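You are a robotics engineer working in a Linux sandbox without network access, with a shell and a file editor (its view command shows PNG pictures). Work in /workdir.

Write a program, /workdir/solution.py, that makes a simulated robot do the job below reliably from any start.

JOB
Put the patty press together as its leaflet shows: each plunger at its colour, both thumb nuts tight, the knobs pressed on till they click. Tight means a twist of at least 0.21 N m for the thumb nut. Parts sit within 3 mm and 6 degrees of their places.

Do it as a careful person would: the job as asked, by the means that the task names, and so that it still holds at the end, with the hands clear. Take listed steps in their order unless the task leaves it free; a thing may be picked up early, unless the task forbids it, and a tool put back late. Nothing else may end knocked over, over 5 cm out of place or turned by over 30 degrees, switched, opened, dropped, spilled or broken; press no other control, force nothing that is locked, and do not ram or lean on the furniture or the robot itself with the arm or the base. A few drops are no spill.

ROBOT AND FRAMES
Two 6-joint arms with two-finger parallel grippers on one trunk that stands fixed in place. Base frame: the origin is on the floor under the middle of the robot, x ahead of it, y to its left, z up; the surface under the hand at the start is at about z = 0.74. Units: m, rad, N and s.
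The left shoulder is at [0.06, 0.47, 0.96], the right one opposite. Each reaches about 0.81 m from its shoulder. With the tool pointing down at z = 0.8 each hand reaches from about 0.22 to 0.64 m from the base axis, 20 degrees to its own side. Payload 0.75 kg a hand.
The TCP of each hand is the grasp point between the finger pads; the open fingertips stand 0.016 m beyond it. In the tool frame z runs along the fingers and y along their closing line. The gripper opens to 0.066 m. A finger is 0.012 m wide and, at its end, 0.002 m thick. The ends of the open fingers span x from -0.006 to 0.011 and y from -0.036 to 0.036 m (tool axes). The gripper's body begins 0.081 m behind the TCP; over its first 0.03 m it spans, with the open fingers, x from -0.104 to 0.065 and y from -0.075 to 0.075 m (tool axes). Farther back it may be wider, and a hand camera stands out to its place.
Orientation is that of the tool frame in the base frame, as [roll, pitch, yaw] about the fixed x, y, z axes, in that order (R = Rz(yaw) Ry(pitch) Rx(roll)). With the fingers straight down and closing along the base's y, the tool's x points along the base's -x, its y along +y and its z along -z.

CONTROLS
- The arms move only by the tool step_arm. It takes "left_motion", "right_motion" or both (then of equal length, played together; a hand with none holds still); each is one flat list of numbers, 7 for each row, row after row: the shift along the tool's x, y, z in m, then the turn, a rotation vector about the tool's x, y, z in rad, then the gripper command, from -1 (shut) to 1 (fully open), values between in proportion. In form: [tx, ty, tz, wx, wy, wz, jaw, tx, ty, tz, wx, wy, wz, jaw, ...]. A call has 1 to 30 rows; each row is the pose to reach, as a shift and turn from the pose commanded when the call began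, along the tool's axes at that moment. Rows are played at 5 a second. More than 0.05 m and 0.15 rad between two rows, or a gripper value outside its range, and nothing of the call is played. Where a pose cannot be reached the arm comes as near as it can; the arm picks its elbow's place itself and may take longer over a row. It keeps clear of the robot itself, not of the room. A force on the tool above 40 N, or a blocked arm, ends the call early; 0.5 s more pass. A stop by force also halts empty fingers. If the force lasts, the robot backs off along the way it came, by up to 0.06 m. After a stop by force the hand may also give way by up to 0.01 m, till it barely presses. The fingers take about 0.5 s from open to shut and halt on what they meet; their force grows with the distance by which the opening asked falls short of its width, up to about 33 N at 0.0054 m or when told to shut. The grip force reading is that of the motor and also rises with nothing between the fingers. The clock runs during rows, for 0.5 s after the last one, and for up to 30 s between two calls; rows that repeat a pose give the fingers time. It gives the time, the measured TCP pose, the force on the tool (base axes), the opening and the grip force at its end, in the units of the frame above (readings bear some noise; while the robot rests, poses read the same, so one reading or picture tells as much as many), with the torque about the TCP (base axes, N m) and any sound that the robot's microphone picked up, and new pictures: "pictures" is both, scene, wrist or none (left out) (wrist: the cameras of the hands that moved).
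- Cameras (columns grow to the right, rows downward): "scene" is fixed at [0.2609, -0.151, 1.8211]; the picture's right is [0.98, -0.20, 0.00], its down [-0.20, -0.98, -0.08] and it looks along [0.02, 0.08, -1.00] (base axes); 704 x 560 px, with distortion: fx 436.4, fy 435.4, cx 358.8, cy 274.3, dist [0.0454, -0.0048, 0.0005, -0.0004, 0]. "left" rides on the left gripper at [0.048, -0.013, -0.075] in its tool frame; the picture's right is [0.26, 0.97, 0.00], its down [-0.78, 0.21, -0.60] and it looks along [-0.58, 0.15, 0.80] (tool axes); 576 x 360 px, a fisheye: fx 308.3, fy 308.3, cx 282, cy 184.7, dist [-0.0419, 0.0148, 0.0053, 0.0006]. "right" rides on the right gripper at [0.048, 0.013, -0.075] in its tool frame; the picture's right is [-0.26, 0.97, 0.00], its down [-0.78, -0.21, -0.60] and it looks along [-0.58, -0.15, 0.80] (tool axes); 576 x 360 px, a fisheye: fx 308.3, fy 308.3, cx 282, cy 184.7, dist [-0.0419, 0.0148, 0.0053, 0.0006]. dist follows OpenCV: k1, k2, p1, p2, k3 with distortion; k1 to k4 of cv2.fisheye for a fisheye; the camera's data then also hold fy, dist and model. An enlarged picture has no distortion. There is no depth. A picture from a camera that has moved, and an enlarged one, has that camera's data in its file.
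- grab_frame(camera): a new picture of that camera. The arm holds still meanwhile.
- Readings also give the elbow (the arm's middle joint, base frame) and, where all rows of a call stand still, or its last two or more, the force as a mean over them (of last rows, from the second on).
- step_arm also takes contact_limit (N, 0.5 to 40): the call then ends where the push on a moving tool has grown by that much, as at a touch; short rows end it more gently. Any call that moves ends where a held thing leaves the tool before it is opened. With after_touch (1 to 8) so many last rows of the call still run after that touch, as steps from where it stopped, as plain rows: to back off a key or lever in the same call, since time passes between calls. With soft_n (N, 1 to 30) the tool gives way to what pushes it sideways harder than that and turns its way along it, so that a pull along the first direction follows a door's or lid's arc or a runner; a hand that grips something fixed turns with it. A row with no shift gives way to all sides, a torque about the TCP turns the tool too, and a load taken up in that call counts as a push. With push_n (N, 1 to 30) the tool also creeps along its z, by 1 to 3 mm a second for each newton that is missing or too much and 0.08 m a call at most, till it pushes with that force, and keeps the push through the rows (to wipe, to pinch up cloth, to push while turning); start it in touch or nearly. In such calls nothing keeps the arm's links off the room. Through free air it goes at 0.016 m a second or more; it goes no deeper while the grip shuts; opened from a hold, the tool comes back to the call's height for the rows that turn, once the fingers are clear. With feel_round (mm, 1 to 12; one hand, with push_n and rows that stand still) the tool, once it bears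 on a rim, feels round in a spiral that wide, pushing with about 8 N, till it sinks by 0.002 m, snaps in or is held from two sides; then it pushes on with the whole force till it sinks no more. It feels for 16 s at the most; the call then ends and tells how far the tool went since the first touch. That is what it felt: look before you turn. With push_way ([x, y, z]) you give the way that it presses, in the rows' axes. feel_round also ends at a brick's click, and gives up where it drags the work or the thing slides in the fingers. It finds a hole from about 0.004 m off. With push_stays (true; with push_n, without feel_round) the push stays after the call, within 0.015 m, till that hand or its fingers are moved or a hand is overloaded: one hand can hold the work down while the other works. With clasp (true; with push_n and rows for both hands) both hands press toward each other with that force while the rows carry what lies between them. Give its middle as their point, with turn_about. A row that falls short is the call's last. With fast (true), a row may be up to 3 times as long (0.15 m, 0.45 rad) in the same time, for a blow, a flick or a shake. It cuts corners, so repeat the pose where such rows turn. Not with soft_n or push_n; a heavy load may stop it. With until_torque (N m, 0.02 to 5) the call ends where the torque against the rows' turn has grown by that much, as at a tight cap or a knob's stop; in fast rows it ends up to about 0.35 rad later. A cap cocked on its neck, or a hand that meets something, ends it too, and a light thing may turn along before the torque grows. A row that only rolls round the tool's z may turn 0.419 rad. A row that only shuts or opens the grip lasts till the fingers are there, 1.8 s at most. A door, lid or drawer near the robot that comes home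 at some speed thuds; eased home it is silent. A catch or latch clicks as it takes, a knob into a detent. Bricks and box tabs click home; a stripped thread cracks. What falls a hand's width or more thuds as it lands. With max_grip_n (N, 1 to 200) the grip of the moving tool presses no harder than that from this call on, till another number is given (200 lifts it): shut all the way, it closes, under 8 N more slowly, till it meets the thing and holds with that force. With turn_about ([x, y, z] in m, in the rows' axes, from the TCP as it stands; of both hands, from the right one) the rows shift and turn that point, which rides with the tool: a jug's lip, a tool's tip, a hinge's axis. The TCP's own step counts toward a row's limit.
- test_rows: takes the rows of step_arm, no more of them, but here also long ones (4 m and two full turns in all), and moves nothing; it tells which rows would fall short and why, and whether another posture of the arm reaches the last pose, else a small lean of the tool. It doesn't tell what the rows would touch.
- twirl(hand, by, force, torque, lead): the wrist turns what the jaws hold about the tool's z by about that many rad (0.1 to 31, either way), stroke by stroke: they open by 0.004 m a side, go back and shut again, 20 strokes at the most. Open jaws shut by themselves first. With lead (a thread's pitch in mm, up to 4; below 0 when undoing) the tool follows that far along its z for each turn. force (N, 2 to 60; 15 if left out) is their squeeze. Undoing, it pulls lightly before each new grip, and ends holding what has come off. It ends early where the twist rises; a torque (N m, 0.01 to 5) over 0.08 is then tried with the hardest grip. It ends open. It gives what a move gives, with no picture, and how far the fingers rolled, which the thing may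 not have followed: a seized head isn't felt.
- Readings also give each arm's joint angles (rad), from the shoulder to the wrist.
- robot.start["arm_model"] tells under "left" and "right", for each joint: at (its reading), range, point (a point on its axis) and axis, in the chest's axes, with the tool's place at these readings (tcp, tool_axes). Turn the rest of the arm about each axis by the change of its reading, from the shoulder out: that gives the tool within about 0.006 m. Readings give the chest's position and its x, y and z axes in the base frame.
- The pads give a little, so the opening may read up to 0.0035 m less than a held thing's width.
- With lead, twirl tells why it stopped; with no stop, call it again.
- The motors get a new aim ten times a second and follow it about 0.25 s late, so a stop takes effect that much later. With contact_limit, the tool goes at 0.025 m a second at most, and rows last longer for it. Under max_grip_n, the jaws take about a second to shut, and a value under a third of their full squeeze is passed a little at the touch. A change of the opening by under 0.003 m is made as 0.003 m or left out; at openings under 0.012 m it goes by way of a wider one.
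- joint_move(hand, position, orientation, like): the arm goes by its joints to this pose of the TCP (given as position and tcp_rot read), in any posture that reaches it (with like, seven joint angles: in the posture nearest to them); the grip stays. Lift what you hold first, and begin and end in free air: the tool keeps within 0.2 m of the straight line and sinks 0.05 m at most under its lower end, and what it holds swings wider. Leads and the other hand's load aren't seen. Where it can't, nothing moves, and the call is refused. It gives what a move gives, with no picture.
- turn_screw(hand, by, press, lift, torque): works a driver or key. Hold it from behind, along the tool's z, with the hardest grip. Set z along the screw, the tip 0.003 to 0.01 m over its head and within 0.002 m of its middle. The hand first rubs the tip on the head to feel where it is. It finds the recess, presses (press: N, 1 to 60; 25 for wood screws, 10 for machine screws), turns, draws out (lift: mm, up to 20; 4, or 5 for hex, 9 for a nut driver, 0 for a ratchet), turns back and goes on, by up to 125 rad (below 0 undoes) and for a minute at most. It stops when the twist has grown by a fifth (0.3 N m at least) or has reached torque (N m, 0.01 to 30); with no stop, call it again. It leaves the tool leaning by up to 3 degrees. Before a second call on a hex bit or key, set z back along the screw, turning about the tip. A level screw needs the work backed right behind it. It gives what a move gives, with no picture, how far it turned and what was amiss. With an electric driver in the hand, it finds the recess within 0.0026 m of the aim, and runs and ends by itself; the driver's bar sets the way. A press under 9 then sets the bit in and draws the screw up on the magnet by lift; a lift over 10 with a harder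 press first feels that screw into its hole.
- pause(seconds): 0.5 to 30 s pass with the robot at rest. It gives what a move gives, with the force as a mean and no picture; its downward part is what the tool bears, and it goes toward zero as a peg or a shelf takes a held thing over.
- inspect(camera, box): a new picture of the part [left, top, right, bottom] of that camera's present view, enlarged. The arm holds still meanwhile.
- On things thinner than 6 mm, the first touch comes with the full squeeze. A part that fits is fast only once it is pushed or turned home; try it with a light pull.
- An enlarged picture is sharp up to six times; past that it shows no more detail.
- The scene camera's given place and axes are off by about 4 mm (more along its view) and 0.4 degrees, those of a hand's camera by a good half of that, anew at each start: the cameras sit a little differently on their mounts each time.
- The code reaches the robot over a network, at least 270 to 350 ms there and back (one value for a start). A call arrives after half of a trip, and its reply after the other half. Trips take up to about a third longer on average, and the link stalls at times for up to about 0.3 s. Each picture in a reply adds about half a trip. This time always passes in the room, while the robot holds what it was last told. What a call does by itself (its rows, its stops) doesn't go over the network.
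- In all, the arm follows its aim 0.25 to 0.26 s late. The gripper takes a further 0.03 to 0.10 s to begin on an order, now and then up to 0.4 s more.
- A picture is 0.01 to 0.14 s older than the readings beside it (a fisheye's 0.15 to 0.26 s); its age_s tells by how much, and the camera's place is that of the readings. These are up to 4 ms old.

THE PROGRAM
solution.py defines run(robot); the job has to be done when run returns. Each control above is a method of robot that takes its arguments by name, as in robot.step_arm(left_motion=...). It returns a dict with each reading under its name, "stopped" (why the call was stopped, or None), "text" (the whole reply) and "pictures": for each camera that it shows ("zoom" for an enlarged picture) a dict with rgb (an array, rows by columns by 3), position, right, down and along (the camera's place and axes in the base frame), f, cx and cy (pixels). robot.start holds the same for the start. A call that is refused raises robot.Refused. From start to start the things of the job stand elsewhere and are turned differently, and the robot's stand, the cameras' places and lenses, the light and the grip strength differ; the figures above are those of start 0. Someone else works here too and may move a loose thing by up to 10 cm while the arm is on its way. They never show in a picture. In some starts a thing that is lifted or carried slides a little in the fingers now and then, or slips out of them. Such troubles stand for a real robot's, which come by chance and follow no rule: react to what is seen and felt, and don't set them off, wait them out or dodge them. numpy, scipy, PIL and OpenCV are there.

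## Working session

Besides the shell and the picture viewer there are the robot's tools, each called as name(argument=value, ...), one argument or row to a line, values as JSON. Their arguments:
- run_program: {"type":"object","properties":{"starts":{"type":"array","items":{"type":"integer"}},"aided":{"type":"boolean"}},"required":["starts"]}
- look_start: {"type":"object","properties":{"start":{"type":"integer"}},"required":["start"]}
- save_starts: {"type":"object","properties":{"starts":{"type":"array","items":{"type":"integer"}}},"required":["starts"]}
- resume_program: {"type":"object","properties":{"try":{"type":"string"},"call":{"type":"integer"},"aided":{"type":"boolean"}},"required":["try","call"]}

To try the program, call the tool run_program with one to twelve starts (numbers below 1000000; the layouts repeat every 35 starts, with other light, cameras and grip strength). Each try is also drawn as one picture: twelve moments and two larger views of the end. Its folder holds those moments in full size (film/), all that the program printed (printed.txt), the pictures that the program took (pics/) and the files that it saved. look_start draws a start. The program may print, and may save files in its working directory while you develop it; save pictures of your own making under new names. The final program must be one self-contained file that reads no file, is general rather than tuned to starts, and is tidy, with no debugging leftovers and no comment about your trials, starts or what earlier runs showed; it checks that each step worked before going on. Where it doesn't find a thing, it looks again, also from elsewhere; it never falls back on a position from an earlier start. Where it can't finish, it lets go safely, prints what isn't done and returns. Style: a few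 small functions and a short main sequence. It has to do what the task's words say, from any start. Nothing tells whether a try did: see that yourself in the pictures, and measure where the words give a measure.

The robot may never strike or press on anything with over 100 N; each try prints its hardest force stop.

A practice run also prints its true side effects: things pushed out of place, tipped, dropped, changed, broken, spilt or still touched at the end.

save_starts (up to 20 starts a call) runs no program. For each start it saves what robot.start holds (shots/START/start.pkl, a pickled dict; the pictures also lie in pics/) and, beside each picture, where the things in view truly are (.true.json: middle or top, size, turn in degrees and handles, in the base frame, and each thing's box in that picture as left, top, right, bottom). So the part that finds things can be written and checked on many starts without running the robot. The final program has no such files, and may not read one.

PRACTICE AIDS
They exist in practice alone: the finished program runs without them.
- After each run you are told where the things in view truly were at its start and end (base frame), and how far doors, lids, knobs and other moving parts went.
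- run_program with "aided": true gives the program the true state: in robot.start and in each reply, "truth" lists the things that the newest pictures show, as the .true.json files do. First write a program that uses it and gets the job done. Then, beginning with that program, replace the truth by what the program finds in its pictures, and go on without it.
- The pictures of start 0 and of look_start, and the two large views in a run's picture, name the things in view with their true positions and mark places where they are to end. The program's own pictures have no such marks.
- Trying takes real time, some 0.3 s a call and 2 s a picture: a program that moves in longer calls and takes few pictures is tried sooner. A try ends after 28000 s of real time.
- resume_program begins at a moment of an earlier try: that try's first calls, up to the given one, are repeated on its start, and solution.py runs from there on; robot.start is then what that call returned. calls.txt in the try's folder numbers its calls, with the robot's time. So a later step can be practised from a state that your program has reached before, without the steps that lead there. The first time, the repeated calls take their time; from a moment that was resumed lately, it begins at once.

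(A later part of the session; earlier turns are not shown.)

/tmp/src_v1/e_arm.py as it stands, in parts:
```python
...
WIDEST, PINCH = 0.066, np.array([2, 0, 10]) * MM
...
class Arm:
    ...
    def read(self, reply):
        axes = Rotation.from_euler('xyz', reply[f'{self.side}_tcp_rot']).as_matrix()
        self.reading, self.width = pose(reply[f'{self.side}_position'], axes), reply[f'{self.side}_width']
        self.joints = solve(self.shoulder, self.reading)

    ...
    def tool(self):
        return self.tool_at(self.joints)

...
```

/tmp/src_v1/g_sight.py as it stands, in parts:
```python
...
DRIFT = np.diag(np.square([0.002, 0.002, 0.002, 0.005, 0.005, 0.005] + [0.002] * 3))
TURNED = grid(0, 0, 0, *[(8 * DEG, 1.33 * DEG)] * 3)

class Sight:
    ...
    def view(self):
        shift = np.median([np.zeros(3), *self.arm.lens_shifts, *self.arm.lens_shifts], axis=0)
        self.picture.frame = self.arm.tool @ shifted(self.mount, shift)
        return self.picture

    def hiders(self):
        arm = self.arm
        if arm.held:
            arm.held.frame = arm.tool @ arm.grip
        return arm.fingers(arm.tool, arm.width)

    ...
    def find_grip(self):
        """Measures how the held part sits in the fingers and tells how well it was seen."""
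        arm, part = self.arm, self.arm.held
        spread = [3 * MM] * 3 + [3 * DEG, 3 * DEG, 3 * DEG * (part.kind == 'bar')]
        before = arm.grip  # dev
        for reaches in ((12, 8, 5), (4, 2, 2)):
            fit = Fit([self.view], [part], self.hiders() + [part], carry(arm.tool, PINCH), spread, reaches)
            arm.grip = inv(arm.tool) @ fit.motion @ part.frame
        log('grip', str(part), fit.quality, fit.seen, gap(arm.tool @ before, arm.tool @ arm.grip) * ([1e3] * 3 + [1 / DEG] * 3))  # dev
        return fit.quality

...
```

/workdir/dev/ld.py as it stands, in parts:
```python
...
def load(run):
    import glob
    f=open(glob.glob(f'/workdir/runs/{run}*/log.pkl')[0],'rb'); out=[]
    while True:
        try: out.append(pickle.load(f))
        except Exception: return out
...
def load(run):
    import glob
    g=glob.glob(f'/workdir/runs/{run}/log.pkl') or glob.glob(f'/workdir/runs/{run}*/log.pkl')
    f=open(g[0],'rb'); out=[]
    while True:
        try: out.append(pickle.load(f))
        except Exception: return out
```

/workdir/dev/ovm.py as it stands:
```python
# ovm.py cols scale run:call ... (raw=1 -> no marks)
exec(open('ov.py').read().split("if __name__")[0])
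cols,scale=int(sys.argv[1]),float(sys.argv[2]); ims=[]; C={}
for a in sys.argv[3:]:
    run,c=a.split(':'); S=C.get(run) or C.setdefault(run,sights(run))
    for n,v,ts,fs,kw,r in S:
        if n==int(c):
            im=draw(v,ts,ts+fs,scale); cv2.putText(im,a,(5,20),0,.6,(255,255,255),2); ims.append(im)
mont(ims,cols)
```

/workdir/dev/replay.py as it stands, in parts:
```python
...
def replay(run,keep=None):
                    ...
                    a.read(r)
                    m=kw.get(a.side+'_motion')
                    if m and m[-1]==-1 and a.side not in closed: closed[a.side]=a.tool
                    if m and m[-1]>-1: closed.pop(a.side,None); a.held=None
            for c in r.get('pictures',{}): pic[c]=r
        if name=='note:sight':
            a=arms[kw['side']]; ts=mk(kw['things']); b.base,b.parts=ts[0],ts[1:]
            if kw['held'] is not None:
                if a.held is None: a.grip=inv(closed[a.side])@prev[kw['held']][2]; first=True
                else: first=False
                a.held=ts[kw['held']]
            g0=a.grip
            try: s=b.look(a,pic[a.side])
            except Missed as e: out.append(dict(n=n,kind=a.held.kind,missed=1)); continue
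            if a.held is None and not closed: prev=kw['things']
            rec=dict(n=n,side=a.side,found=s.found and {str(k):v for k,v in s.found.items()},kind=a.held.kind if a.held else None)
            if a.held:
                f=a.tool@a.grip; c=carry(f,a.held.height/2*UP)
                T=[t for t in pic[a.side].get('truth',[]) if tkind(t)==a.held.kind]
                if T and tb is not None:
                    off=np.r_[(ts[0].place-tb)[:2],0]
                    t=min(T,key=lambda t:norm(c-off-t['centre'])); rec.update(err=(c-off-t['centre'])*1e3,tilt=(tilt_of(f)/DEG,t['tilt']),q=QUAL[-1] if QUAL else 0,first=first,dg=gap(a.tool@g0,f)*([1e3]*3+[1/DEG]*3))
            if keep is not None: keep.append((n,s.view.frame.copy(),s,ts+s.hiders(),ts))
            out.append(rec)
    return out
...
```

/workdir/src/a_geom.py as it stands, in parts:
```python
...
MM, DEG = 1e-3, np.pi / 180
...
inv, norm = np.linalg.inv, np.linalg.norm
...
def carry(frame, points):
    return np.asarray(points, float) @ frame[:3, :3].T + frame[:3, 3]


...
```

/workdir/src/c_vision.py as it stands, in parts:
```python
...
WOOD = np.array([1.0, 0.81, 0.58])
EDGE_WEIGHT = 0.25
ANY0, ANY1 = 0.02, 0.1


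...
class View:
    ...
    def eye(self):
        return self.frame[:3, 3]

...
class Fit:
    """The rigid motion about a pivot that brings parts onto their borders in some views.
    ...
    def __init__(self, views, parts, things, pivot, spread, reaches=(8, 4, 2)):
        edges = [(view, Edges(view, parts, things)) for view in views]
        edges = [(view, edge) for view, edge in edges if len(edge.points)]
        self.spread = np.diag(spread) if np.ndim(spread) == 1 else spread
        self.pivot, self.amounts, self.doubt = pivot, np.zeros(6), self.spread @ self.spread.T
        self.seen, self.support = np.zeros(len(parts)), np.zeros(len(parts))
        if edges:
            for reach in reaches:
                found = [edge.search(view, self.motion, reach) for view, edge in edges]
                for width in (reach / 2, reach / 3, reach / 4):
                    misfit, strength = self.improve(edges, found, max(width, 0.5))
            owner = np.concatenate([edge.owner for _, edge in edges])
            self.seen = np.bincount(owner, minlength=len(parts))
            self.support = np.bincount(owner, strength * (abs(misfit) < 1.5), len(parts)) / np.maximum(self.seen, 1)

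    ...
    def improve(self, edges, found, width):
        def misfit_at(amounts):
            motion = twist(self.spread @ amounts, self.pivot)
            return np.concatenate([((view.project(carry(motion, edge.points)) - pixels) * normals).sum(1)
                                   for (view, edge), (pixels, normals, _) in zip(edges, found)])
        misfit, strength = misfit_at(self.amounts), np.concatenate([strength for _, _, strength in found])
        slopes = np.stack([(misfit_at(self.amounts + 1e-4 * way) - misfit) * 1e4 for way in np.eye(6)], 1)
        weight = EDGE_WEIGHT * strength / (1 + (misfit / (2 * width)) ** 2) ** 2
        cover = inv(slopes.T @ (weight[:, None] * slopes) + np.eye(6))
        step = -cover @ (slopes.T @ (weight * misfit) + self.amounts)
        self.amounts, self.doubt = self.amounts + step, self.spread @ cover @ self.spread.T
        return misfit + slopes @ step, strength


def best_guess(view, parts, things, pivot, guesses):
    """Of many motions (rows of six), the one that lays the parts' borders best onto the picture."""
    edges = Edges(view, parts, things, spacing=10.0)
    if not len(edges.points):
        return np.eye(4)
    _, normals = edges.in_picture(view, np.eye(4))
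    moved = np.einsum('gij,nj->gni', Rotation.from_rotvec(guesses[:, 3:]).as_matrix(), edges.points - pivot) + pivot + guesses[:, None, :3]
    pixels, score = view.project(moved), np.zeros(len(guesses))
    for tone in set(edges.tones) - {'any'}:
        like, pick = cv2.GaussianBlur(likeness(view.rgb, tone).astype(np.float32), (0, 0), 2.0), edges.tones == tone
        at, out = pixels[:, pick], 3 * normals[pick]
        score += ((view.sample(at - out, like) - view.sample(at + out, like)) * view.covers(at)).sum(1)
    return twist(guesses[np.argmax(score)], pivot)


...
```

View /workdir/pics/a.png

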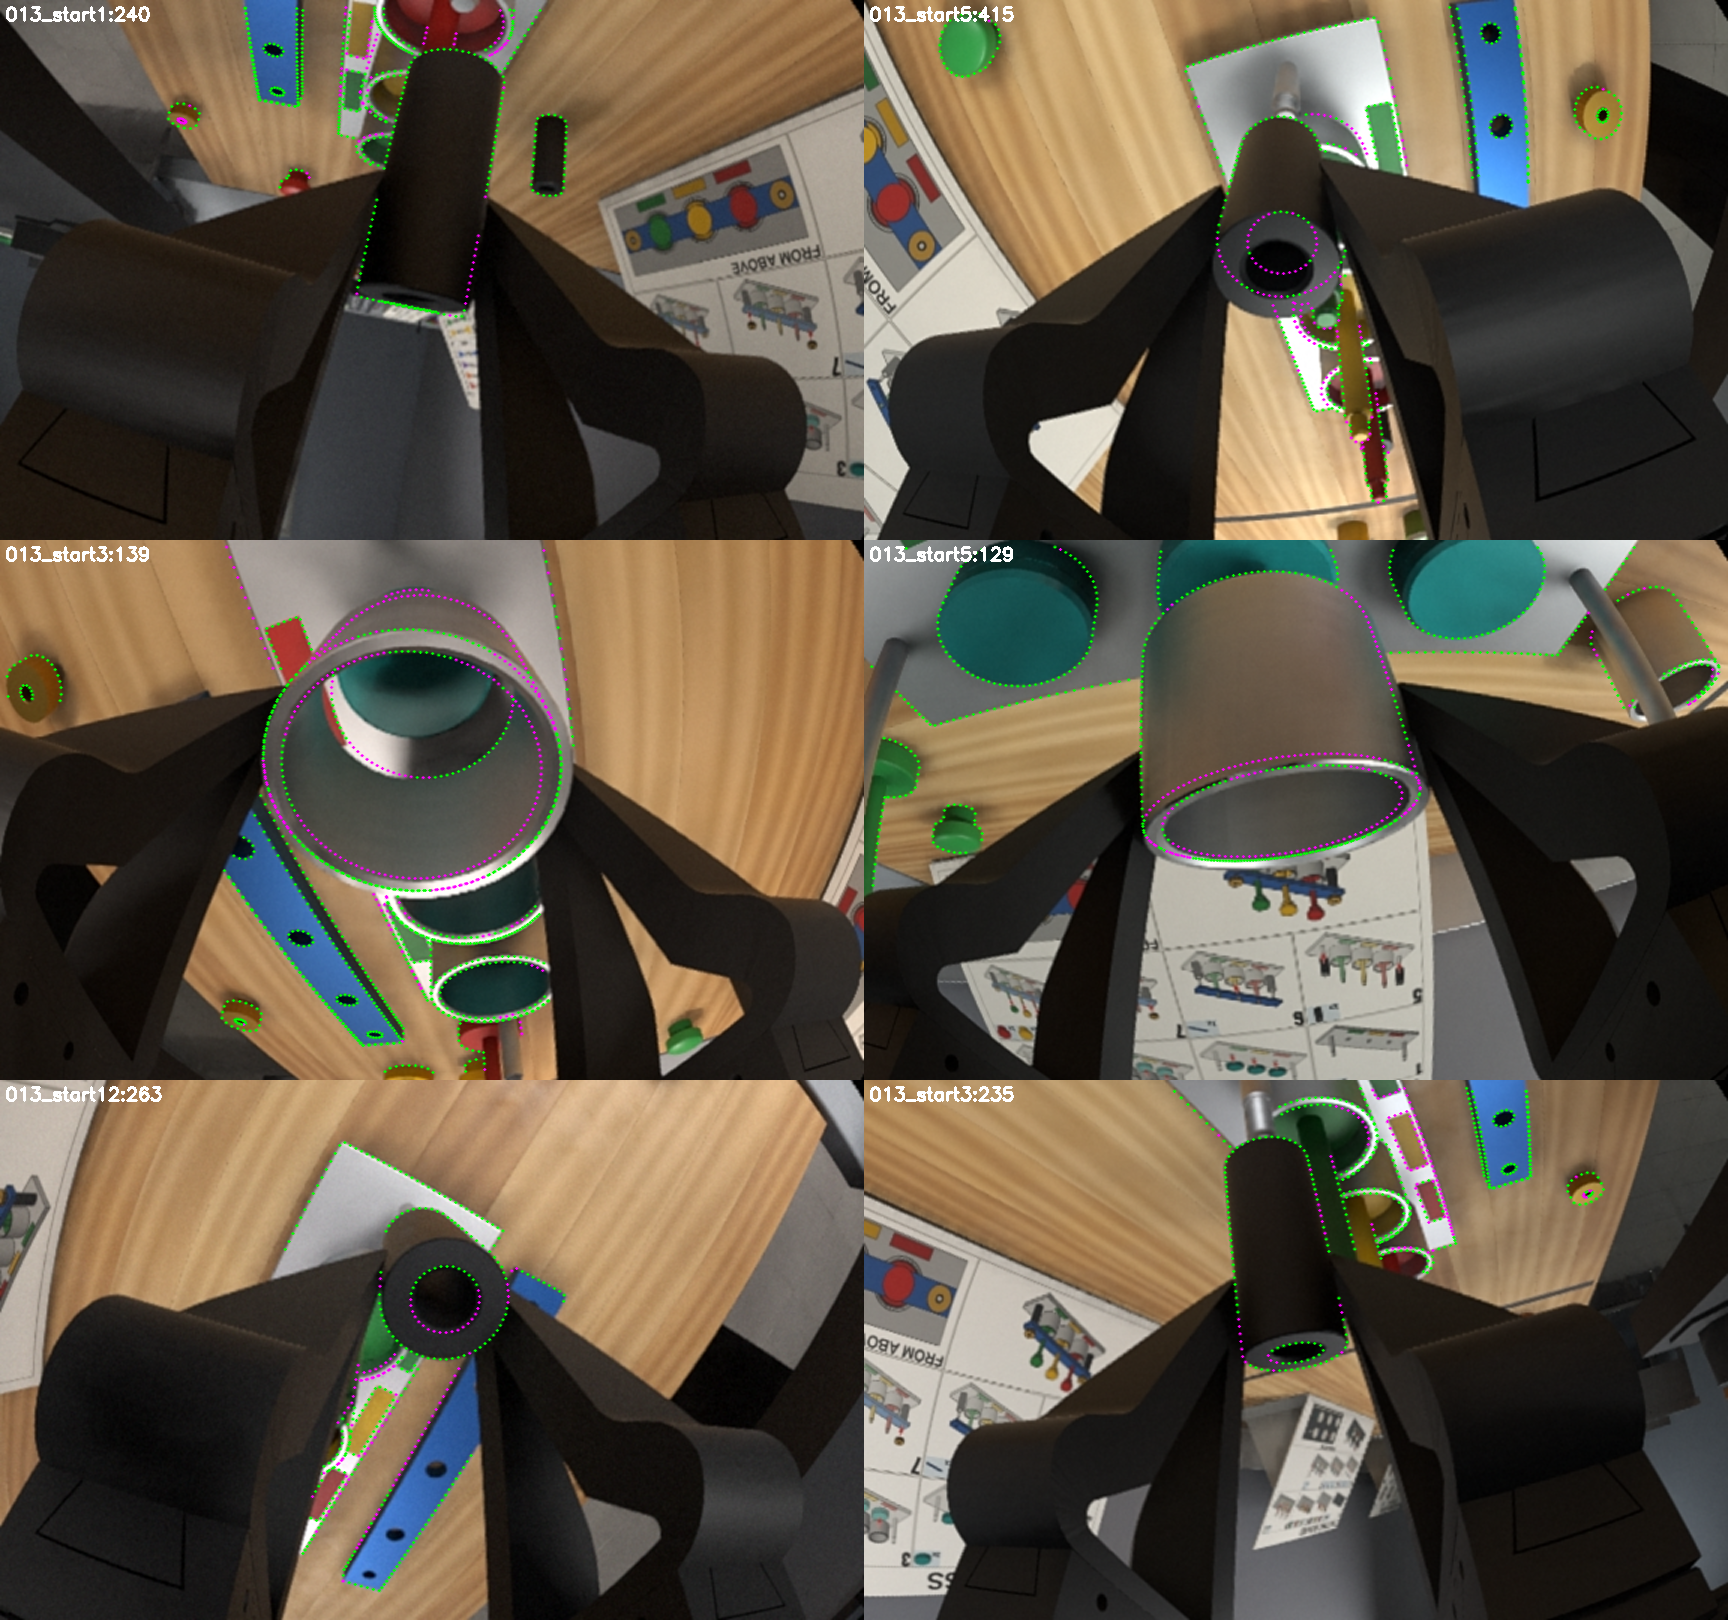

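```bash
cd /workdir; python - <<'E'
s=open('src/c_vision.py').read()
s=s.replace('''def best_guess(''','''def best_fit(*arguments):
    """The best of some fits that search ever farther from the expected borders, the nearer the likelier."""
    fits = [Fit(*arguments, reaches) for reaches in ((3, 2, 2), (6, 4, 3, 2), (13, 8, 5, 3, 2))]
    return max(fits, key=lambda fit: fit.quality - 0.01 * fit.amounts @ fit.amounts)


def best_guess(''')
open('src/c_vision.py','w').write(s)
s=open('src/g_sight.py').read()
s=s.replace('''        spread = [3 * MM] * 3 + [3 * DEG, 3 * DEG, 3 * DEG * (part.kind == 'bar')]
        before = arm.grip  # dev
        for reaches in ((12, 8, 5), (4, 2, 2)):
            fit = Fit([self.view], [part], self.hiders() + [part], carry(arm.tool, PINCH), spread, reaches)
''','''        spread = np.kron(np.eye(2), arm.tool[:3, :3]) * SLIDE
        before = arm.grip  # dev
        for _ in range(2):
            fit = best_fit([self.view], [part], self.hiders() + [part], carry(arm.tool, PINCH), spread)
''').replace("TURNED =","SLIDE = np.array([2.5 * MM, 0.7 * MM, 2.5 * MM, 0.7 * DEG, 3 * DEG, 0.7 * DEG])\nTURNED =")
open('src/g_sight.py','w').write(s)
E
cd dev; export OMP_NUM_THREADS=1; time python replay.py
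```

```text
disc     n 60/60 missed 0 mean [ 0.42  0.1  -0.03] sd [0.66 0.64 0.86] max [1.8 1.7 2.7] tilt err 0.45 max 0.9 repeat [0.21 0.24 0.22 0.2  0.15 0.03] q [0.66 0.76 0.84]
ring     n 49/49 missed 0 mean [ 0.82 -0.12 -0.43] sd [1.11 0.8  2.26] max [3.2 2.7 8.8] tilt err 0.66 max 2.1 repeat [0.36 0.35 0.26 0.75 0.66 0.07] q [0.62 0.67 0.72]
plunger  n 42/42 missed 0 mean [-0.72 -0.03  0.16] sd [1.09 0.91 0.6 ] max [2.7 2.4 1.4] tilt err 0.57 max 1.6 repeat [0.29 0.27 0.22 0.21 0.15 0.02] q [0.77 0.82 0.87]
spacer   n 20/20 missed 0 mean [0.24 0.59 0.17] sd [0.91 1.28 2.65] max [2.1 2.5 5.9] tilt err 1.09 max 3.5 repeat [0.26 0.22 0.26 0.19 0.22 0.02] q [0.57 0.72 0.83]
bar      n 28/28 missed 0 mean [ 0.02 -0.2   0.95] sd [0.71 0.68 0.6 ] max [1.6 1.6 1.9] tilt err 0.41 max 0.9 repeat [0.24 0.21 1.33 0.65 0.14 0.1 ] q [0.79 0.82 0.95]
nut      n 4/6 missed 0 mean [ 1.03 -0.   -0.35] sd [0.65 0.69 0.44] max [1.8 1.  0.8] tilt err 0.32 max 0.5 repeat [0.03 0.14 0.17 0.35 0.3  0.01] q [0.78 0.78 0.84]
not located 0 of 452
disc [0.58 0.84 0.96]; ring [0.11 0.58 0.81]; plunger [0.2  0.68 0.96]; spacer [0.31 0.81 0.95]; bar [0.62 0.89 1.  ]; nut [0.47 0.63 0.99]; knob [0.55 0.89 0.98]; base [0.24 0.5  0.79]; 
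013_start0 109 ring [ 1.1 -2.7  1.7] [1.7 1. ] 0.77 False [ 0.3  0.1 -0.3  0.1  0.1  0. ]
013_start0 119 ring [ 1.5 -2.2  3.3] [1.9 2. ] 0.74 False [ 0.6 -0.5 -0.1 -1.  -1.7 -0. ]
013_start0 124 ring [ 0.6 -1.2  8.8] [1.2 0. ] 0.69 False [-0.1  0.1 -0.1  0.  -0.   0.1]
013_start0 136 ring [ 0.4 -1.5  4.8] [1.9 1. ] 0.69 False [ 0.4 -0.3 -0.1 -0.3 -0.1  0.1]
013_start0 146 ring [ 1.6 -1.3  5.5] [6.1 5. ] 0.64 False [ 1.6 -1.5  0.2 -4.1 -3.4  0. ]
013_start0 147 ring [-2.3  0.3 -3.3] [0.9 0. ] 0.75 False [-0.3 -0.   0.7  0.1  0.  -0.1]
013_start0 167 ring [-0.9  1.6 -3.1] [4.5 4. ] 0.72 False [-0.3  0.5  0.2  0.3  0.2  0. ]
013_start3 235 spacer [ 0.3  2.5 -2.4] [1.1 1. ] 0.83 False [ 0.3  0.3 -0.1  0.   0.   0. ]
013_start3 373 nut [ 165.1 -234.8  116.4] [0.4 0. ] 0.65 True [-0.4 -0.  -0.1  0.3 -0.  -0. ]
013_start3 374 nut [ 167.6 -233.1  104.6] [0.5 0. ] 0.67 False [ 0.3 -0.2 -0.  -0.3 -0.2  0. ]
013_start5 129 ring [ 3.1  0.4 -2.1] [1.4 1. ] 0.68 True [-0.9 -3.4  4.1 -2.2  0.8 -0. ]
013_start5 130 ring [ 3.1 -0.3 -2.5] [2.1 0. ] 0.67 False [ 0.1  0.2 -0.  -0.5 -0.2  0. ]
013_start5 135 ring [ 2.9  0.2 -1.9] [5. 4.] 0.68 False [-0.  -0.1 -0.  -0.   0.  -0.1]
013_start5 136 ring [ 2.8  0.2 -1.8] [2.4 1. ] 0.68 False [ 0.1  0.   0.1 -0.1 -0.1 -0. ]
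013_start5 140 ring [ 3.   0.  -1.8] [5. 4.] 0.67 False [-0.3 -0.  -0.2  0.1  0.  -0.1]
013_start5 141 ring [ 3.2  0.4 -2.5] [5.3 4. ] 0.68 False [ 0.1 -0.1  0.5  0.1 -0.  -0. ]
013_start5 185 ring [ 1.2 -1.   3.2] [0.5 1. ] 0.72 False [ 0.3  0.  -0.1 -0.1 -0.  -0.1]
013_start5 415 spacer [ 0.  -1.  -5.9] [4.5 1. ] 0.58 True [ 1.4  4.6 -2.3  3.9 -1.6  0. ]
013_start5 416 spacer [-1.  -1.9 -5.8] [1.6 3. ] 0.57 False [ 0.6  0.2  0.2  0.1 -0.7 -0. ]
013_start12 263 spacer [0.1 0.3 3.6] [0.8 1. ] 0.75 True [-0.6 -0.3  3.6  0.8 -0.3 -0. ]
013_start12 264 spacer [ 2.1 -1.8  2.5] [0.2 1. ] 0.74 False [-0.5 -0.   0.   0.1  0.1 -0. ]
real	0m28.229s
user	0m47.452s
sys	0m0.487s
```

```bash
cd /workdir/dev; python - <<'E'
s=open('replay.py').read()
s=s.replace("first=first,","first=first,cam=s.view.frame[:3,:3].T@(c-off-t['centre'])*1e3,los=(c-off-t['centre'])@(c-s.view.eye)/norm(c-s.view.eye)*1e3,lean=-np.arcsin(a.tool[2,0])/DEG,")
open('replay.py','w').write(s)
E
export OMP_NUM_THREADS=1; python replay.py >/dev/null; python - <<'E'
import pickle,numpy as np
O=pickle.load(open('/tmp/replay.pkl','rb'))
for kind in ('disc','ring','plunger','spacer'):
  for run,o in O.items():
    rs=[r for r in o if r['kind']==kind and 'err' in r]
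    if rs: print(kind,run,' '.join(f"{r['lean']:.0f}:{r['los']:.1f}" for r in rs), np.median([r['err'] for r in rs],0).round(1))
E
```

```text
disc 013_start0 42:-0.2 42:-0.0 42:-0.6 42:-0.5 14:-0.6 14:-0.1 -1:2.0 0:-0.6 -0:-0.3 0:1.0 [0.2 0.2 0.1]
disc 013_start1 35:-1.3 35:-0.8 21:-0.7 21:-0.9 21:0.1 21:-0.2 -7:0.3 -7:-0.0 -7:-0.9 -7:0.3 [ 0.3  1.  -0. ]
disc 013_start2 -0:0.5 0:0.1 14:0.5 13:-0.3 -22:-0.0 -22:-2.7 -21:-1.7 -22:-1.2 6:-0.3 7:0.7 -0:-0.1 0:2.2 [ 0.4 -0.2 -0.1]
disc 013_start3 14:-0.7 14:-0.5 14:-0.3 14:-0.7 0:0.3 1:0.5 0:0.2 1:-0.2 -0:-0.1 1:-1.2 [ 0. -0.  0.]
disc 013_start5 0:1.6 0:0.9 28:1.3 29:0.4 -15:1.8 -14:1.9 -15:-2.1 -14:-0.5 -0:-0.8 1:-0.7 [ 1.2 -0.  -0.1]
disc 013_start12 7:-0.3 6:0.0 0:-0.1 0:-0.0 0:0.8 0:0.2 -0:-1.0 -0:-1.1 [ 0.5  0.1 -0. ]
ring 013_start0 28:1.9 28:0.5 29:1.1 27:0.9 27:0.0 24:0.6 25:-0.7 25:-4.5 26:0.1 24:0.9 25:-2.1 24:1.4 24:-1.9 18:0.8 14:1.5 10:1.5 7:-0.4 6:1.6 [ 0.5 -0.6  0. ]
ring 013_start1 21:0.3 20:1.4 21:0.5 20:0.9 7:0.7 6:0.5 0:0.7 -1:0.0 [ 0.2  0.4 -1. ]
ring 013_start2 49:2.0 [ 2.1 -0.  -0.2]
ring 013_start3 14:1.0 14:1.4 0:0.4 -1:-0.3 0:1.0 -1:0.9 [ 0.4  0.1 -1. ]
ring 013_start5 34:3.8 34:3.9 31:3.4 33:3.3 31:3.5 30:4.0 21:2.0 20:2.4 14:2.3 13:-1.7 [ 2.8  0.2 -2. ]
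ring 013_start12 0:0.7 -1:0.7 0:0.7 -0:1.2 -0:0.7 0:0.3 [ 1.1  0.2 -0.5]
plunger 013_start0 27:-0.5 28:-1.3 26:-1.7 27:-1.3 28:-2.0 27:-1.6 27:-1.1 27:-1.2 28:-1.3 28:-0.9 28:-1.4 28:-1.6 28:-2.2 28:-1.3 28:-1.5 28:-1.7 [-1.6 -0.4  0.7]
plunger 013_start1 20:0.4 20:-0.5 7:0.3 7:-1.0 7:0.0 7:0.6 7:1.3 6:-0.4 [-0.2  0.1 -0.1]
plunger 013_start3 36:0.1 35:1.0 29:-1.1 27:-1.0 28:-1.8 28:-0.8 [-0.9 -0.7 -0.2]
plunger 013_start5 13:1.2 13:1.2 -0:-1.1 0:-0.7 1:-1.3 -0:-0.9 [ 0.7 -0.4  0. ]
plunger 013_start12 35:-0.1 35:-0.0 28:-0.5 28:-0.7 8:-1.7 6:0.0 [ 0.2  1.3 -0.4]
spacer 013_start1 42:-0.6 43:-1.2 14:-2.4 12:-2.1 [-0.5  0.2  0.8]
spacer 013_start3 34:2.2 35:2.8 35:3.3 34:2.9 -1:-2.0 -0:-2.9 [ 0.5  2.1 -1.1]
spacer 013_start5 0:-2.2 1:-2.9 36:-0.7 36:0.6 0:4.9 -3:4.6 [ 0.2  0.1 -0.6]
spacer 013_start12 -13:-3.5 -14:-3.1 -0:-2.3 -0:-2.6 [0.  0.9 2.3]
```

```bash
cd /workdir; python - <<'E'
s=open('src/c_vision.py').read()
old=s[s.index("        weight = EDGE_WEIGHT * strength"):s.index("def best_fit")]
new='''        swell = SWELL * np.eye(len(self.seen))[self.owner]
        slopes, amounts = np.c_[slopes, swell], np.r_[self.amounts, 0 * self.seen]
        weight = EDGE_WEIGHT * strength / (1 + (misfit / (2 * width)) ** 2) ** 2
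        cover = inv(slopes.T @ (weight[:, None] * slopes) + np.eye(len(amounts)))
        step = -cover @ (slopes.T @ (weight * misfit) + amounts)
        self.amounts, self.doubt = self.amounts + step[:6], self.spread @ cover[:6, :6] @ self.spread.T
        return misfit + slopes[:, :6] @ step[:6], strength


'''
s=s.replace(old,new)
s=s.replace('''        if edges:
            for reach in reaches:''','''        if edges:
            self.owner = np.concatenate([edge.owner for _, edge in edges])
            for reach in reaches:''').replace('''            owner = np.concatenate([edge.owner for _, edge in edges])
            self.seen = np.bincount(owner, minlength=len(parts))
            self.support = np.bincount(owner,''','''            self.seen = np.bincount(self.owner, minlength=len(parts))
            self.support = np.bincount(self.owner,''')
s=s.replace("EDGE_WEIGHT = 0.25","EDGE_WEIGHT, SWELL = 0.25, float(__import__('os').environ.get('SW',0.6))")
open('src/c_vision.py','w').write(s)
s=open('src/g_sight.py').read()
s=s.replace('''        for _ in range(2):
            fit = best_fit([self.view], [part], self.hiders() + [part], carry(arm.tool, PINCH), spread)
            arm.grip = inv(arm.tool) @ fit.motion @ part.frame
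''','''        for _ in range(3):
            arm.grip = arm.first_grip
            fit = best_fit([self.view], [part], self.hiders() + [part], carry(arm.tool, PINCH), spread)
            arm.grip = inv(arm.tool) @ fit.motion @ part.frame
            if norm(fit.amounts) < 2.5:
                break
            arm.first_grip = arm.grip
''').replace("SLIDE = np.array([2.5 * MM, 0.7 * MM, 2.5 * MM, 0.7 * DEG, 3 * DEG, 0.7 * DEG])","SLIDE = np.array([1.3 * MM, 0.7 * MM, 1.3 * MM, 0.7 * DEG, 2 * DEG, 0.7 * DEG])")
open('src/g_sight.py','w').write(s)
s=open('dev/replay.py').read()
s=s.replace("a.grip=inv(closed","a.grip=a.first_grip=inv(closed")
open('dev/replay.py','w').write(s)
E
cd dev; export OMP_NUM_THREADS=1; for sw in 0 0.6 1.5; do echo SW $sw; SW=$sw python replay.py | head -8; done
```

```text
SW 0
disc     n 60/60 missed 0 mean [ 0.42  0.11 -0.04] sd [0.66 0.65 0.86] max [1.8 1.8 2.7] tilt err 0.46 max 0.9 repeat [0.19 0.23 0.2  0.11 0.08 0.01] q [0.66 0.78 0.84]
ring     n 49/49 missed 0 mean [ 0.77 -0.09 -0.64] sd [1.08 0.87 2.3 ] max [2.8 2.8 8.2] tilt err 0.77 max 2.1 repeat [0.47 0.48 0.34 0.64 0.55 0.04] q [0.54 0.59 0.71]
plunger  n 42/42 missed 0 mean [-0.55  0.15 -0.  ] sd [1.08 0.89 0.68] max [2.7 2.2 1.6] tilt err 0.49 max 1.4 repeat [0.28 0.26 0.19 0.18 0.13 0.01] q [0.78 0.83 0.87]
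spacer   n 20/20 missed 0 mean [0.3  0.62 0.03] sd [0.87 1.39 2.22] max [2.  2.9 5.2] tilt err 0.86 max 2.3 repeat [0.2  0.29 0.36 0.57 0.18 0.01] q [0.5  0.67 0.83]
bar      n 28/28 missed 0 mean [ 0.   -0.22  1.69] sd [0.71 0.68 1.74] max [1.5 1.7 6.9] tilt err 0.72 max 2.5 repeat [0.2  0.23 1.71 0.77 0.1  0.08] q [0.67 0.71 0.95]
nut      n 4/6 missed 0 mean [ 0.93 -0.06 -0.22] sd [0.59 0.78 0.49] max [1.6 1.2 0.8] tilt err 0.35 max 0.7 repeat [0.04 0.03 0.18 0.17 0.16 0.  ] q [0.78 0.79 0.85]
not located 0 of 452
disc [0.59 0.84 0.96]; ring [0.11 0.58 0.81]; plunger [0.2  0.68 0.96]; spacer [0.31 0.81 0.95]; bar [0.62 0.89 1.  ]; nut [0.47 0.65 0.99]; knob [0.55 0.88 0.99]; base [0.24 0.49 0.79]; 
SW 0.6
disc     n 60/60 missed 0 mean [ 0.42  0.09 -0.02] sd [0.66 0.63 0.81] max [1.7 1.9 2.5] tilt err 0.43 max 0.9 repeat [0.18 0.23 0.17 0.14 0.08 0.01] q [0.66 0.78 0.84]
ring     n 49/49 missed 0 mean [ 1.21  0.21 -1.11] sd [1.79 1.18 2.53] max [5.8 2.8 8.1] tilt err 0.73 max 2.4 repeat [0.75 0.72 0.46 0.97 0.88 0.04] q [0.43 0.5  0.63]
plunger  n 42/42 missed 0 mean [-0.42  0.31 -0.13] sd [1.14 0.76 0.8 ] max [2.7 1.7 2. ] tilt err 0.41 max 1.3 repeat [0.26 0.24 0.18 0.18 0.12 0.01] q [0.76 0.81 0.87]
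spacer   n 20/20 missed 0 mean [ 0.32  0.45 -0.7 ] sd [0.95 1.9  1.66] max [2.3 4.2 4.2] tilt err 0.66 max 1.1 repeat [0.22 0.27 0.3  0.35 0.16 0.01] q [0.35 0.55 0.82]
bar      n 28/28 missed 0 mean [ 0.03 -0.38  1.6 ] sd [0.68 0.73 1.91] max [1.5 1.8 7. ] tilt err 0.63 max 1.8 repeat [0.21 0.2  1.53 0.73 0.09 0.08] q [0.65 0.68 0.95]
nut      n 4/6 missed 0 mean [ 0.86 -0.13 -0.12] sd [0.52 0.84 0.57] max [1.4 1.3 0.8] tilt err 0.36 max 0.7 repeat [0.01 0.05 0.19 0.14 0.15 0.  ] q [0.77 0.77 0.84]
not located 0 of 452
disc [0.6  0.83 0.96]; ring [0.13 0.56 0.8 ]; plunger [0.23 0.69 0.97]; spacer [0.31 0.84 0.96]; bar [0.62 0.88 1.  ]; nut [0.47 0.67 0.99]; knob [0.55 0.88 0.98]; base [0.24 0.48 0.79]; 
SW 1.5
disc     n 60/60 missed 0 mean [ 0.4   0.09 -0.12] sd [0.66 0.68 0.81] max [1.8 2.2 2.8] tilt err 0.43 max 1.0 repeat [0.18 0.23 0.13 0.12 0.07 0.01] q [0.66 0.77 0.83]
ring     n 49/49 missed 0 mean [ 1.48  0.43 -1.25] sd [2.57 1.34 2.94] max [8.  3.2 8.7] tilt err 0.82 max 2.2 repeat [0.81 0.84 0.51 1.09 0.76 0.05] q [0.28 0.41 0.59]
plunger  n 42/42 missed 0 mean [-0.33  0.4  -0.25] sd [1.18 0.77 0.85] max [2.7 2.  2.2] tilt err 0.41 max 1.2 repeat [0.25 0.23 0.19 0.19 0.13 0.01] q [0.67 0.8  0.87]
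spacer   n 20/20 missed 0 mean [ 0.33  0.46 -0.85] sd [0.94 2.   1.59] max [2.3 4.3 3.9] tilt err 0.69 max 1.3 repeat [0.22 0.26 0.24 0.36 0.1  0.01] q [0.36 0.53 0.82]
bar      n 28/28 missed 0 mean [ 0.03 -0.4   1.55] sd [0.69 0.71 1.91] max [1.6 1.8 6.6] tilt err 0.70 max 1.8 repeat [0.21 0.18 1.47 0.7  0.09 0.08] q [0.64 0.71 0.95]
nut      n 4/6 missed 0 mean [ 0.83 -0.16 -0.04] sd [0.49 0.88 0.59] max [1.3 1.4 0.8] tilt err 0.34 max 0.6 repeat [0.   0.06 0.21 0.14 0.14 0.  ] q [0.77 0.77 0.85]
not located 0 of 452
disc [0.6  0.83 0.96]; ring [0.1  0.55 0.8 ]; plunger [0.23 0.68 0.97]; spacer [0.31 0.84 0.96]; bar [0.59 0.88 1.  ]; nut [0.46 0.65 0.99]; knob [0.57 0.88 0.98]; base [0.24 0.47 0.79]; 
```

```bash
cd /workdir; python - <<'E'
s=open('src/c_vision.py').read()
old=s[s.index("        swell = SWELL"):s.index("def best_fit")]
new='''        weight = EDGE_WEIGHT * strength / (1 + (misfit / (2 * width)) ** 2) ** 2
        cover = inv(slopes.T @ (weight[:, None] * slopes) + np.eye(6))
        step = -cover @ (slopes.T @ (weight * misfit) + self.amounts)
        self.amounts, self.doubt = self.amounts + step, self.spread @ cover @ self.spread.T
        return misfit + slopes @ step, strength


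'''
s=s.replace(old,new)
s=s.replace('''            self.owner = np.concatenate([edge.owner for _, edge in edges])
''','').replace('''            self.seen = np.bincount(self.owner, minlength=len(parts))
            self.support = np.bincount(self.owner,''','''            owner = np.concatenate([edge.owner for _, edge in edges])
            self.seen = np.bincount(owner, minlength=len(parts))
            self.support = np.bincount(owner,''')
s=s.replace("EDGE_WEIGHT, SWELL = 0.25, float(__import__('os').environ.get('SW',0.6))","EDGE_WEIGHT = 0.25").replace("\nANY0, ANY1 = 0.02, 0.1","").replace("ANY0, ANY1","0.02, 0.1")
open('src/c_vision.py','w').write(s)
s=open('src/g_sight.py').read()
s=s.replace('''        for _ in range(3):
            arm.grip = arm.first_grip
''','''        for _ in range(2):
''').replace('''            if norm(fit.amounts) < 2.5:
                break
            arm.first_grip = arm.grip
''','').replace("SLIDE = np.array([1.3 * MM, 0.7 * MM, 1.3 * MM, 0.7 * DEG, 2 * DEG, 0.7 * DEG])","SLIDE = np.array([2.5 * MM, 0.7 * MM, 2.5 * MM, 0.7 * DEG, 3 * DEG, 0.7 * DEG])")
open('src/g_sight.py','w').write(s)
E
cd dev; export OMP_NUM_THREADS=1; python replay.py | head -8; grep -n "refit\|closed" ../runs/013_start5/log.txt | sed -n 18,34p; grep -E "^(1[2-3][0-9]) " ../runs/013_start5/log.txt | cut -c1-170 | head -30
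```

```text
disc     n 60/60 missed 0 mean [ 0.42  0.1  -0.03] sd [0.66 0.64 0.86] max [1.8 1.7 2.7] tilt err 0.45 max 0.9 repeat [0.21 0.24 0.22 0.2  0.15 0.03] q [0.66 0.76 0.84]
ring     n 49/49 missed 0 mean [ 0.82 -0.12 -0.43] sd [1.11 0.8  2.26] max [3.2 2.7 8.8] tilt err 0.66 max 2.1 repeat [0.36 0.35 0.26 0.75 0.66 0.07] q [0.62 0.67 0.72]
plunger  n 42/42 missed 0 mean [-0.72 -0.03  0.16] sd [1.09 0.91 0.6 ] max [2.7 2.4 1.4] tilt err 0.57 max 1.6 repeat [0.29 0.27 0.22 0.21 0.15 0.02] q [0.77 0.82 0.87]
spacer   n 20/20 missed 0 mean [0.24 0.59 0.17] sd [0.91 1.28 2.65] max [2.1 2.5 5.9] tilt err 1.09 max 3.5 repeat [0.26 0.22 0.26 0.19 0.22 0.02] q [0.57 0.72 0.83]
bar      n 28/28 missed 0 mean [ 0.02 -0.2   0.95] sd [0.71 0.68 0.6 ] max [1.6 1.6 1.9] tilt err 0.41 max 0.9 repeat [0.24 0.21 1.33 0.65 0.14 0.1 ] q [0.79 0.82 0.95]
nut      n 4/6 missed 0 mean [ 1.03 -0.   -0.35] sd [0.65 0.69 0.44] max [1.8 1.  0.8] tilt err 0.32 max 0.5 repeat [0.03 0.14 0.17 0.35 0.3  0.01] q [0.78 0.78 0.84]
not located 0 of 452
disc [0.58 0.84 0.96]; ring [0.11 0.58 0.81]; plunger [0.2  0.68 0.96]; spacer [0.31 0.81 0.95]; bar [0.62 0.89 1.  ]; nut [0.47 0.63 0.99]; knob [0.55 0.89 0.98]; base [0.24 0.5  0.79]; 
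134:102 refit ring 0.64 [0.03 0.00 0.00 0.00 0.00 0.00]
145:120 refit ring 0.64 [-0.01 -0.03 0.00 0.00 0.00 0.00]
148:121 refit ring 0.59 [0.02 0.03 0.00 0.00 0.00 0.00]
154:127 closed [54.70] [[-0.57 -0.92 -1.33]]
179:151 refit ring 0.58 [0.46 0.29 -0.19 -0.06 0.07 -0.00]
185:152 refit ring 0.64 [-0.01 -0.01 0.00 0.00 0.00 0.00]
188:153 refit ring 0.53 [-0.01 -0.01 0.00 0.00 0.00 0.00]
193:158 closed [54.10] [[0.41 -1.05 -0.13]]
206:172 refit ring 0.51 [0.39 -0.41 -0.48 -0.21 0.00 -0.00]
213:175 refit ring 0.89 [0.04 0.00 0.00 0.00 0.00 0.00]
216:176 refit ring 0.85 [-0.00 0.04 0.00 0.00 0.00 0.00]
221:182 closed [54.40] [[0.77 -0.45 -0.97]]
233:193 refit ring 0.48 [-0.10 -0.11 -0.26 0.00 0.02 -0.00]
240:196 refit red plunger 1.00 [-0.05 -0.02 0.00 0.00 0.00 0.00]
243:197 refit red plunger 0.97 [-0.08 -0.03 0.00 0.00 0.00 0.00]
252:209 closed [10.50] [[-0.13 -0.28 -0.41]]
264:222 refit red plunger 0.90 [0.08 0.05 0.02 -0.01 0.00 0.00]
120 mount [0.59 0.64] [-3.07 0.63 0.80]
120 locate right 0.67 186 [0.38 1.92 -0.36 0.09 0.06 -0.12] [0.35 0.25 0.46 0.22 0.28 0.21]
120 refit ring 0.64 [-0.01 -0.03 0.00 0.00 0.00 0.00]
121 mount [0.62 0.65] [-3.14 0.86 0.83]
121 locate right 0.59 198 [0.44 -0.03 2.20 0.23 -0.26 0.04] [0.31 0.23 0.33 0.22 0.25 0.22]
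121 refit ring 0.59 [0.02 0.03 0.00 0.00 0.00 0.00]
122 align 0 [[-0.24 0.54 -1.18 1.34 -1.08 -2.78]] [-0.21]
123 lower [[-0.16 -0.69 12.80]]
124 lower [[-0.00 -0.52 2.31]]
125 lower [[-0.13 -0.50 1.53]]
126 lower [[-0.78 -0.49 -1.53]]
127 closed [54.70] [[-0.57 -0.92 -1.33]]
128 route 24.23 3
129 grip ring 0.28 [201] [1.25 -1.27 3.53 -0.65 -1.47 -0.00]
129 locate right 0.95 305 [2.85 -0.00 -3.33 0.22 0.55 -0.49] [0.29 0.23 0.17 0.08 0.17 0.10]
130 grip ring 0.26 [205] [1.45 -0.98 1.62 -1.58 -2.80 0.00]
130 locate right 0.98 329 [0.04 0.12 0.02 -0.05 -0.08 0.06] [0.21 0.17 0.14 0.07 0.13 0.08]
133 align 2 [[-0.03 -0.14 -0.17 0.94 -0.32 -0.42]] [0.26]
134 lower [[2.00 1.73 18.24]]
135 grip ring 0.29 [203] [-1.25 1.22 -1.50 1.32 2.37 -0.01]
135 locate right 0.98 327 [0.07 0.01 0.05 -0.17 -0.12 0.27] [0.21 0.18 0.15 0.07 0.12 0.09]
136 grip ring 0.28 [205] [0.85 -1.56 1.84 -1.52 -2.44 0.01]
136 locate right 0.96 329 [0.10 -0.34 0.05 0.12 0.08 -0.20] [0.21 0.18 0.15 0.07 0.12 0.09]
137 align 0 [[-0.39 0.12 -0.12 3.11 -0.81 1.22]] [0.23]
138 lower [[0.94 1.37 19.08]]
139 lower [[2.19 2.10 18.86]]
```

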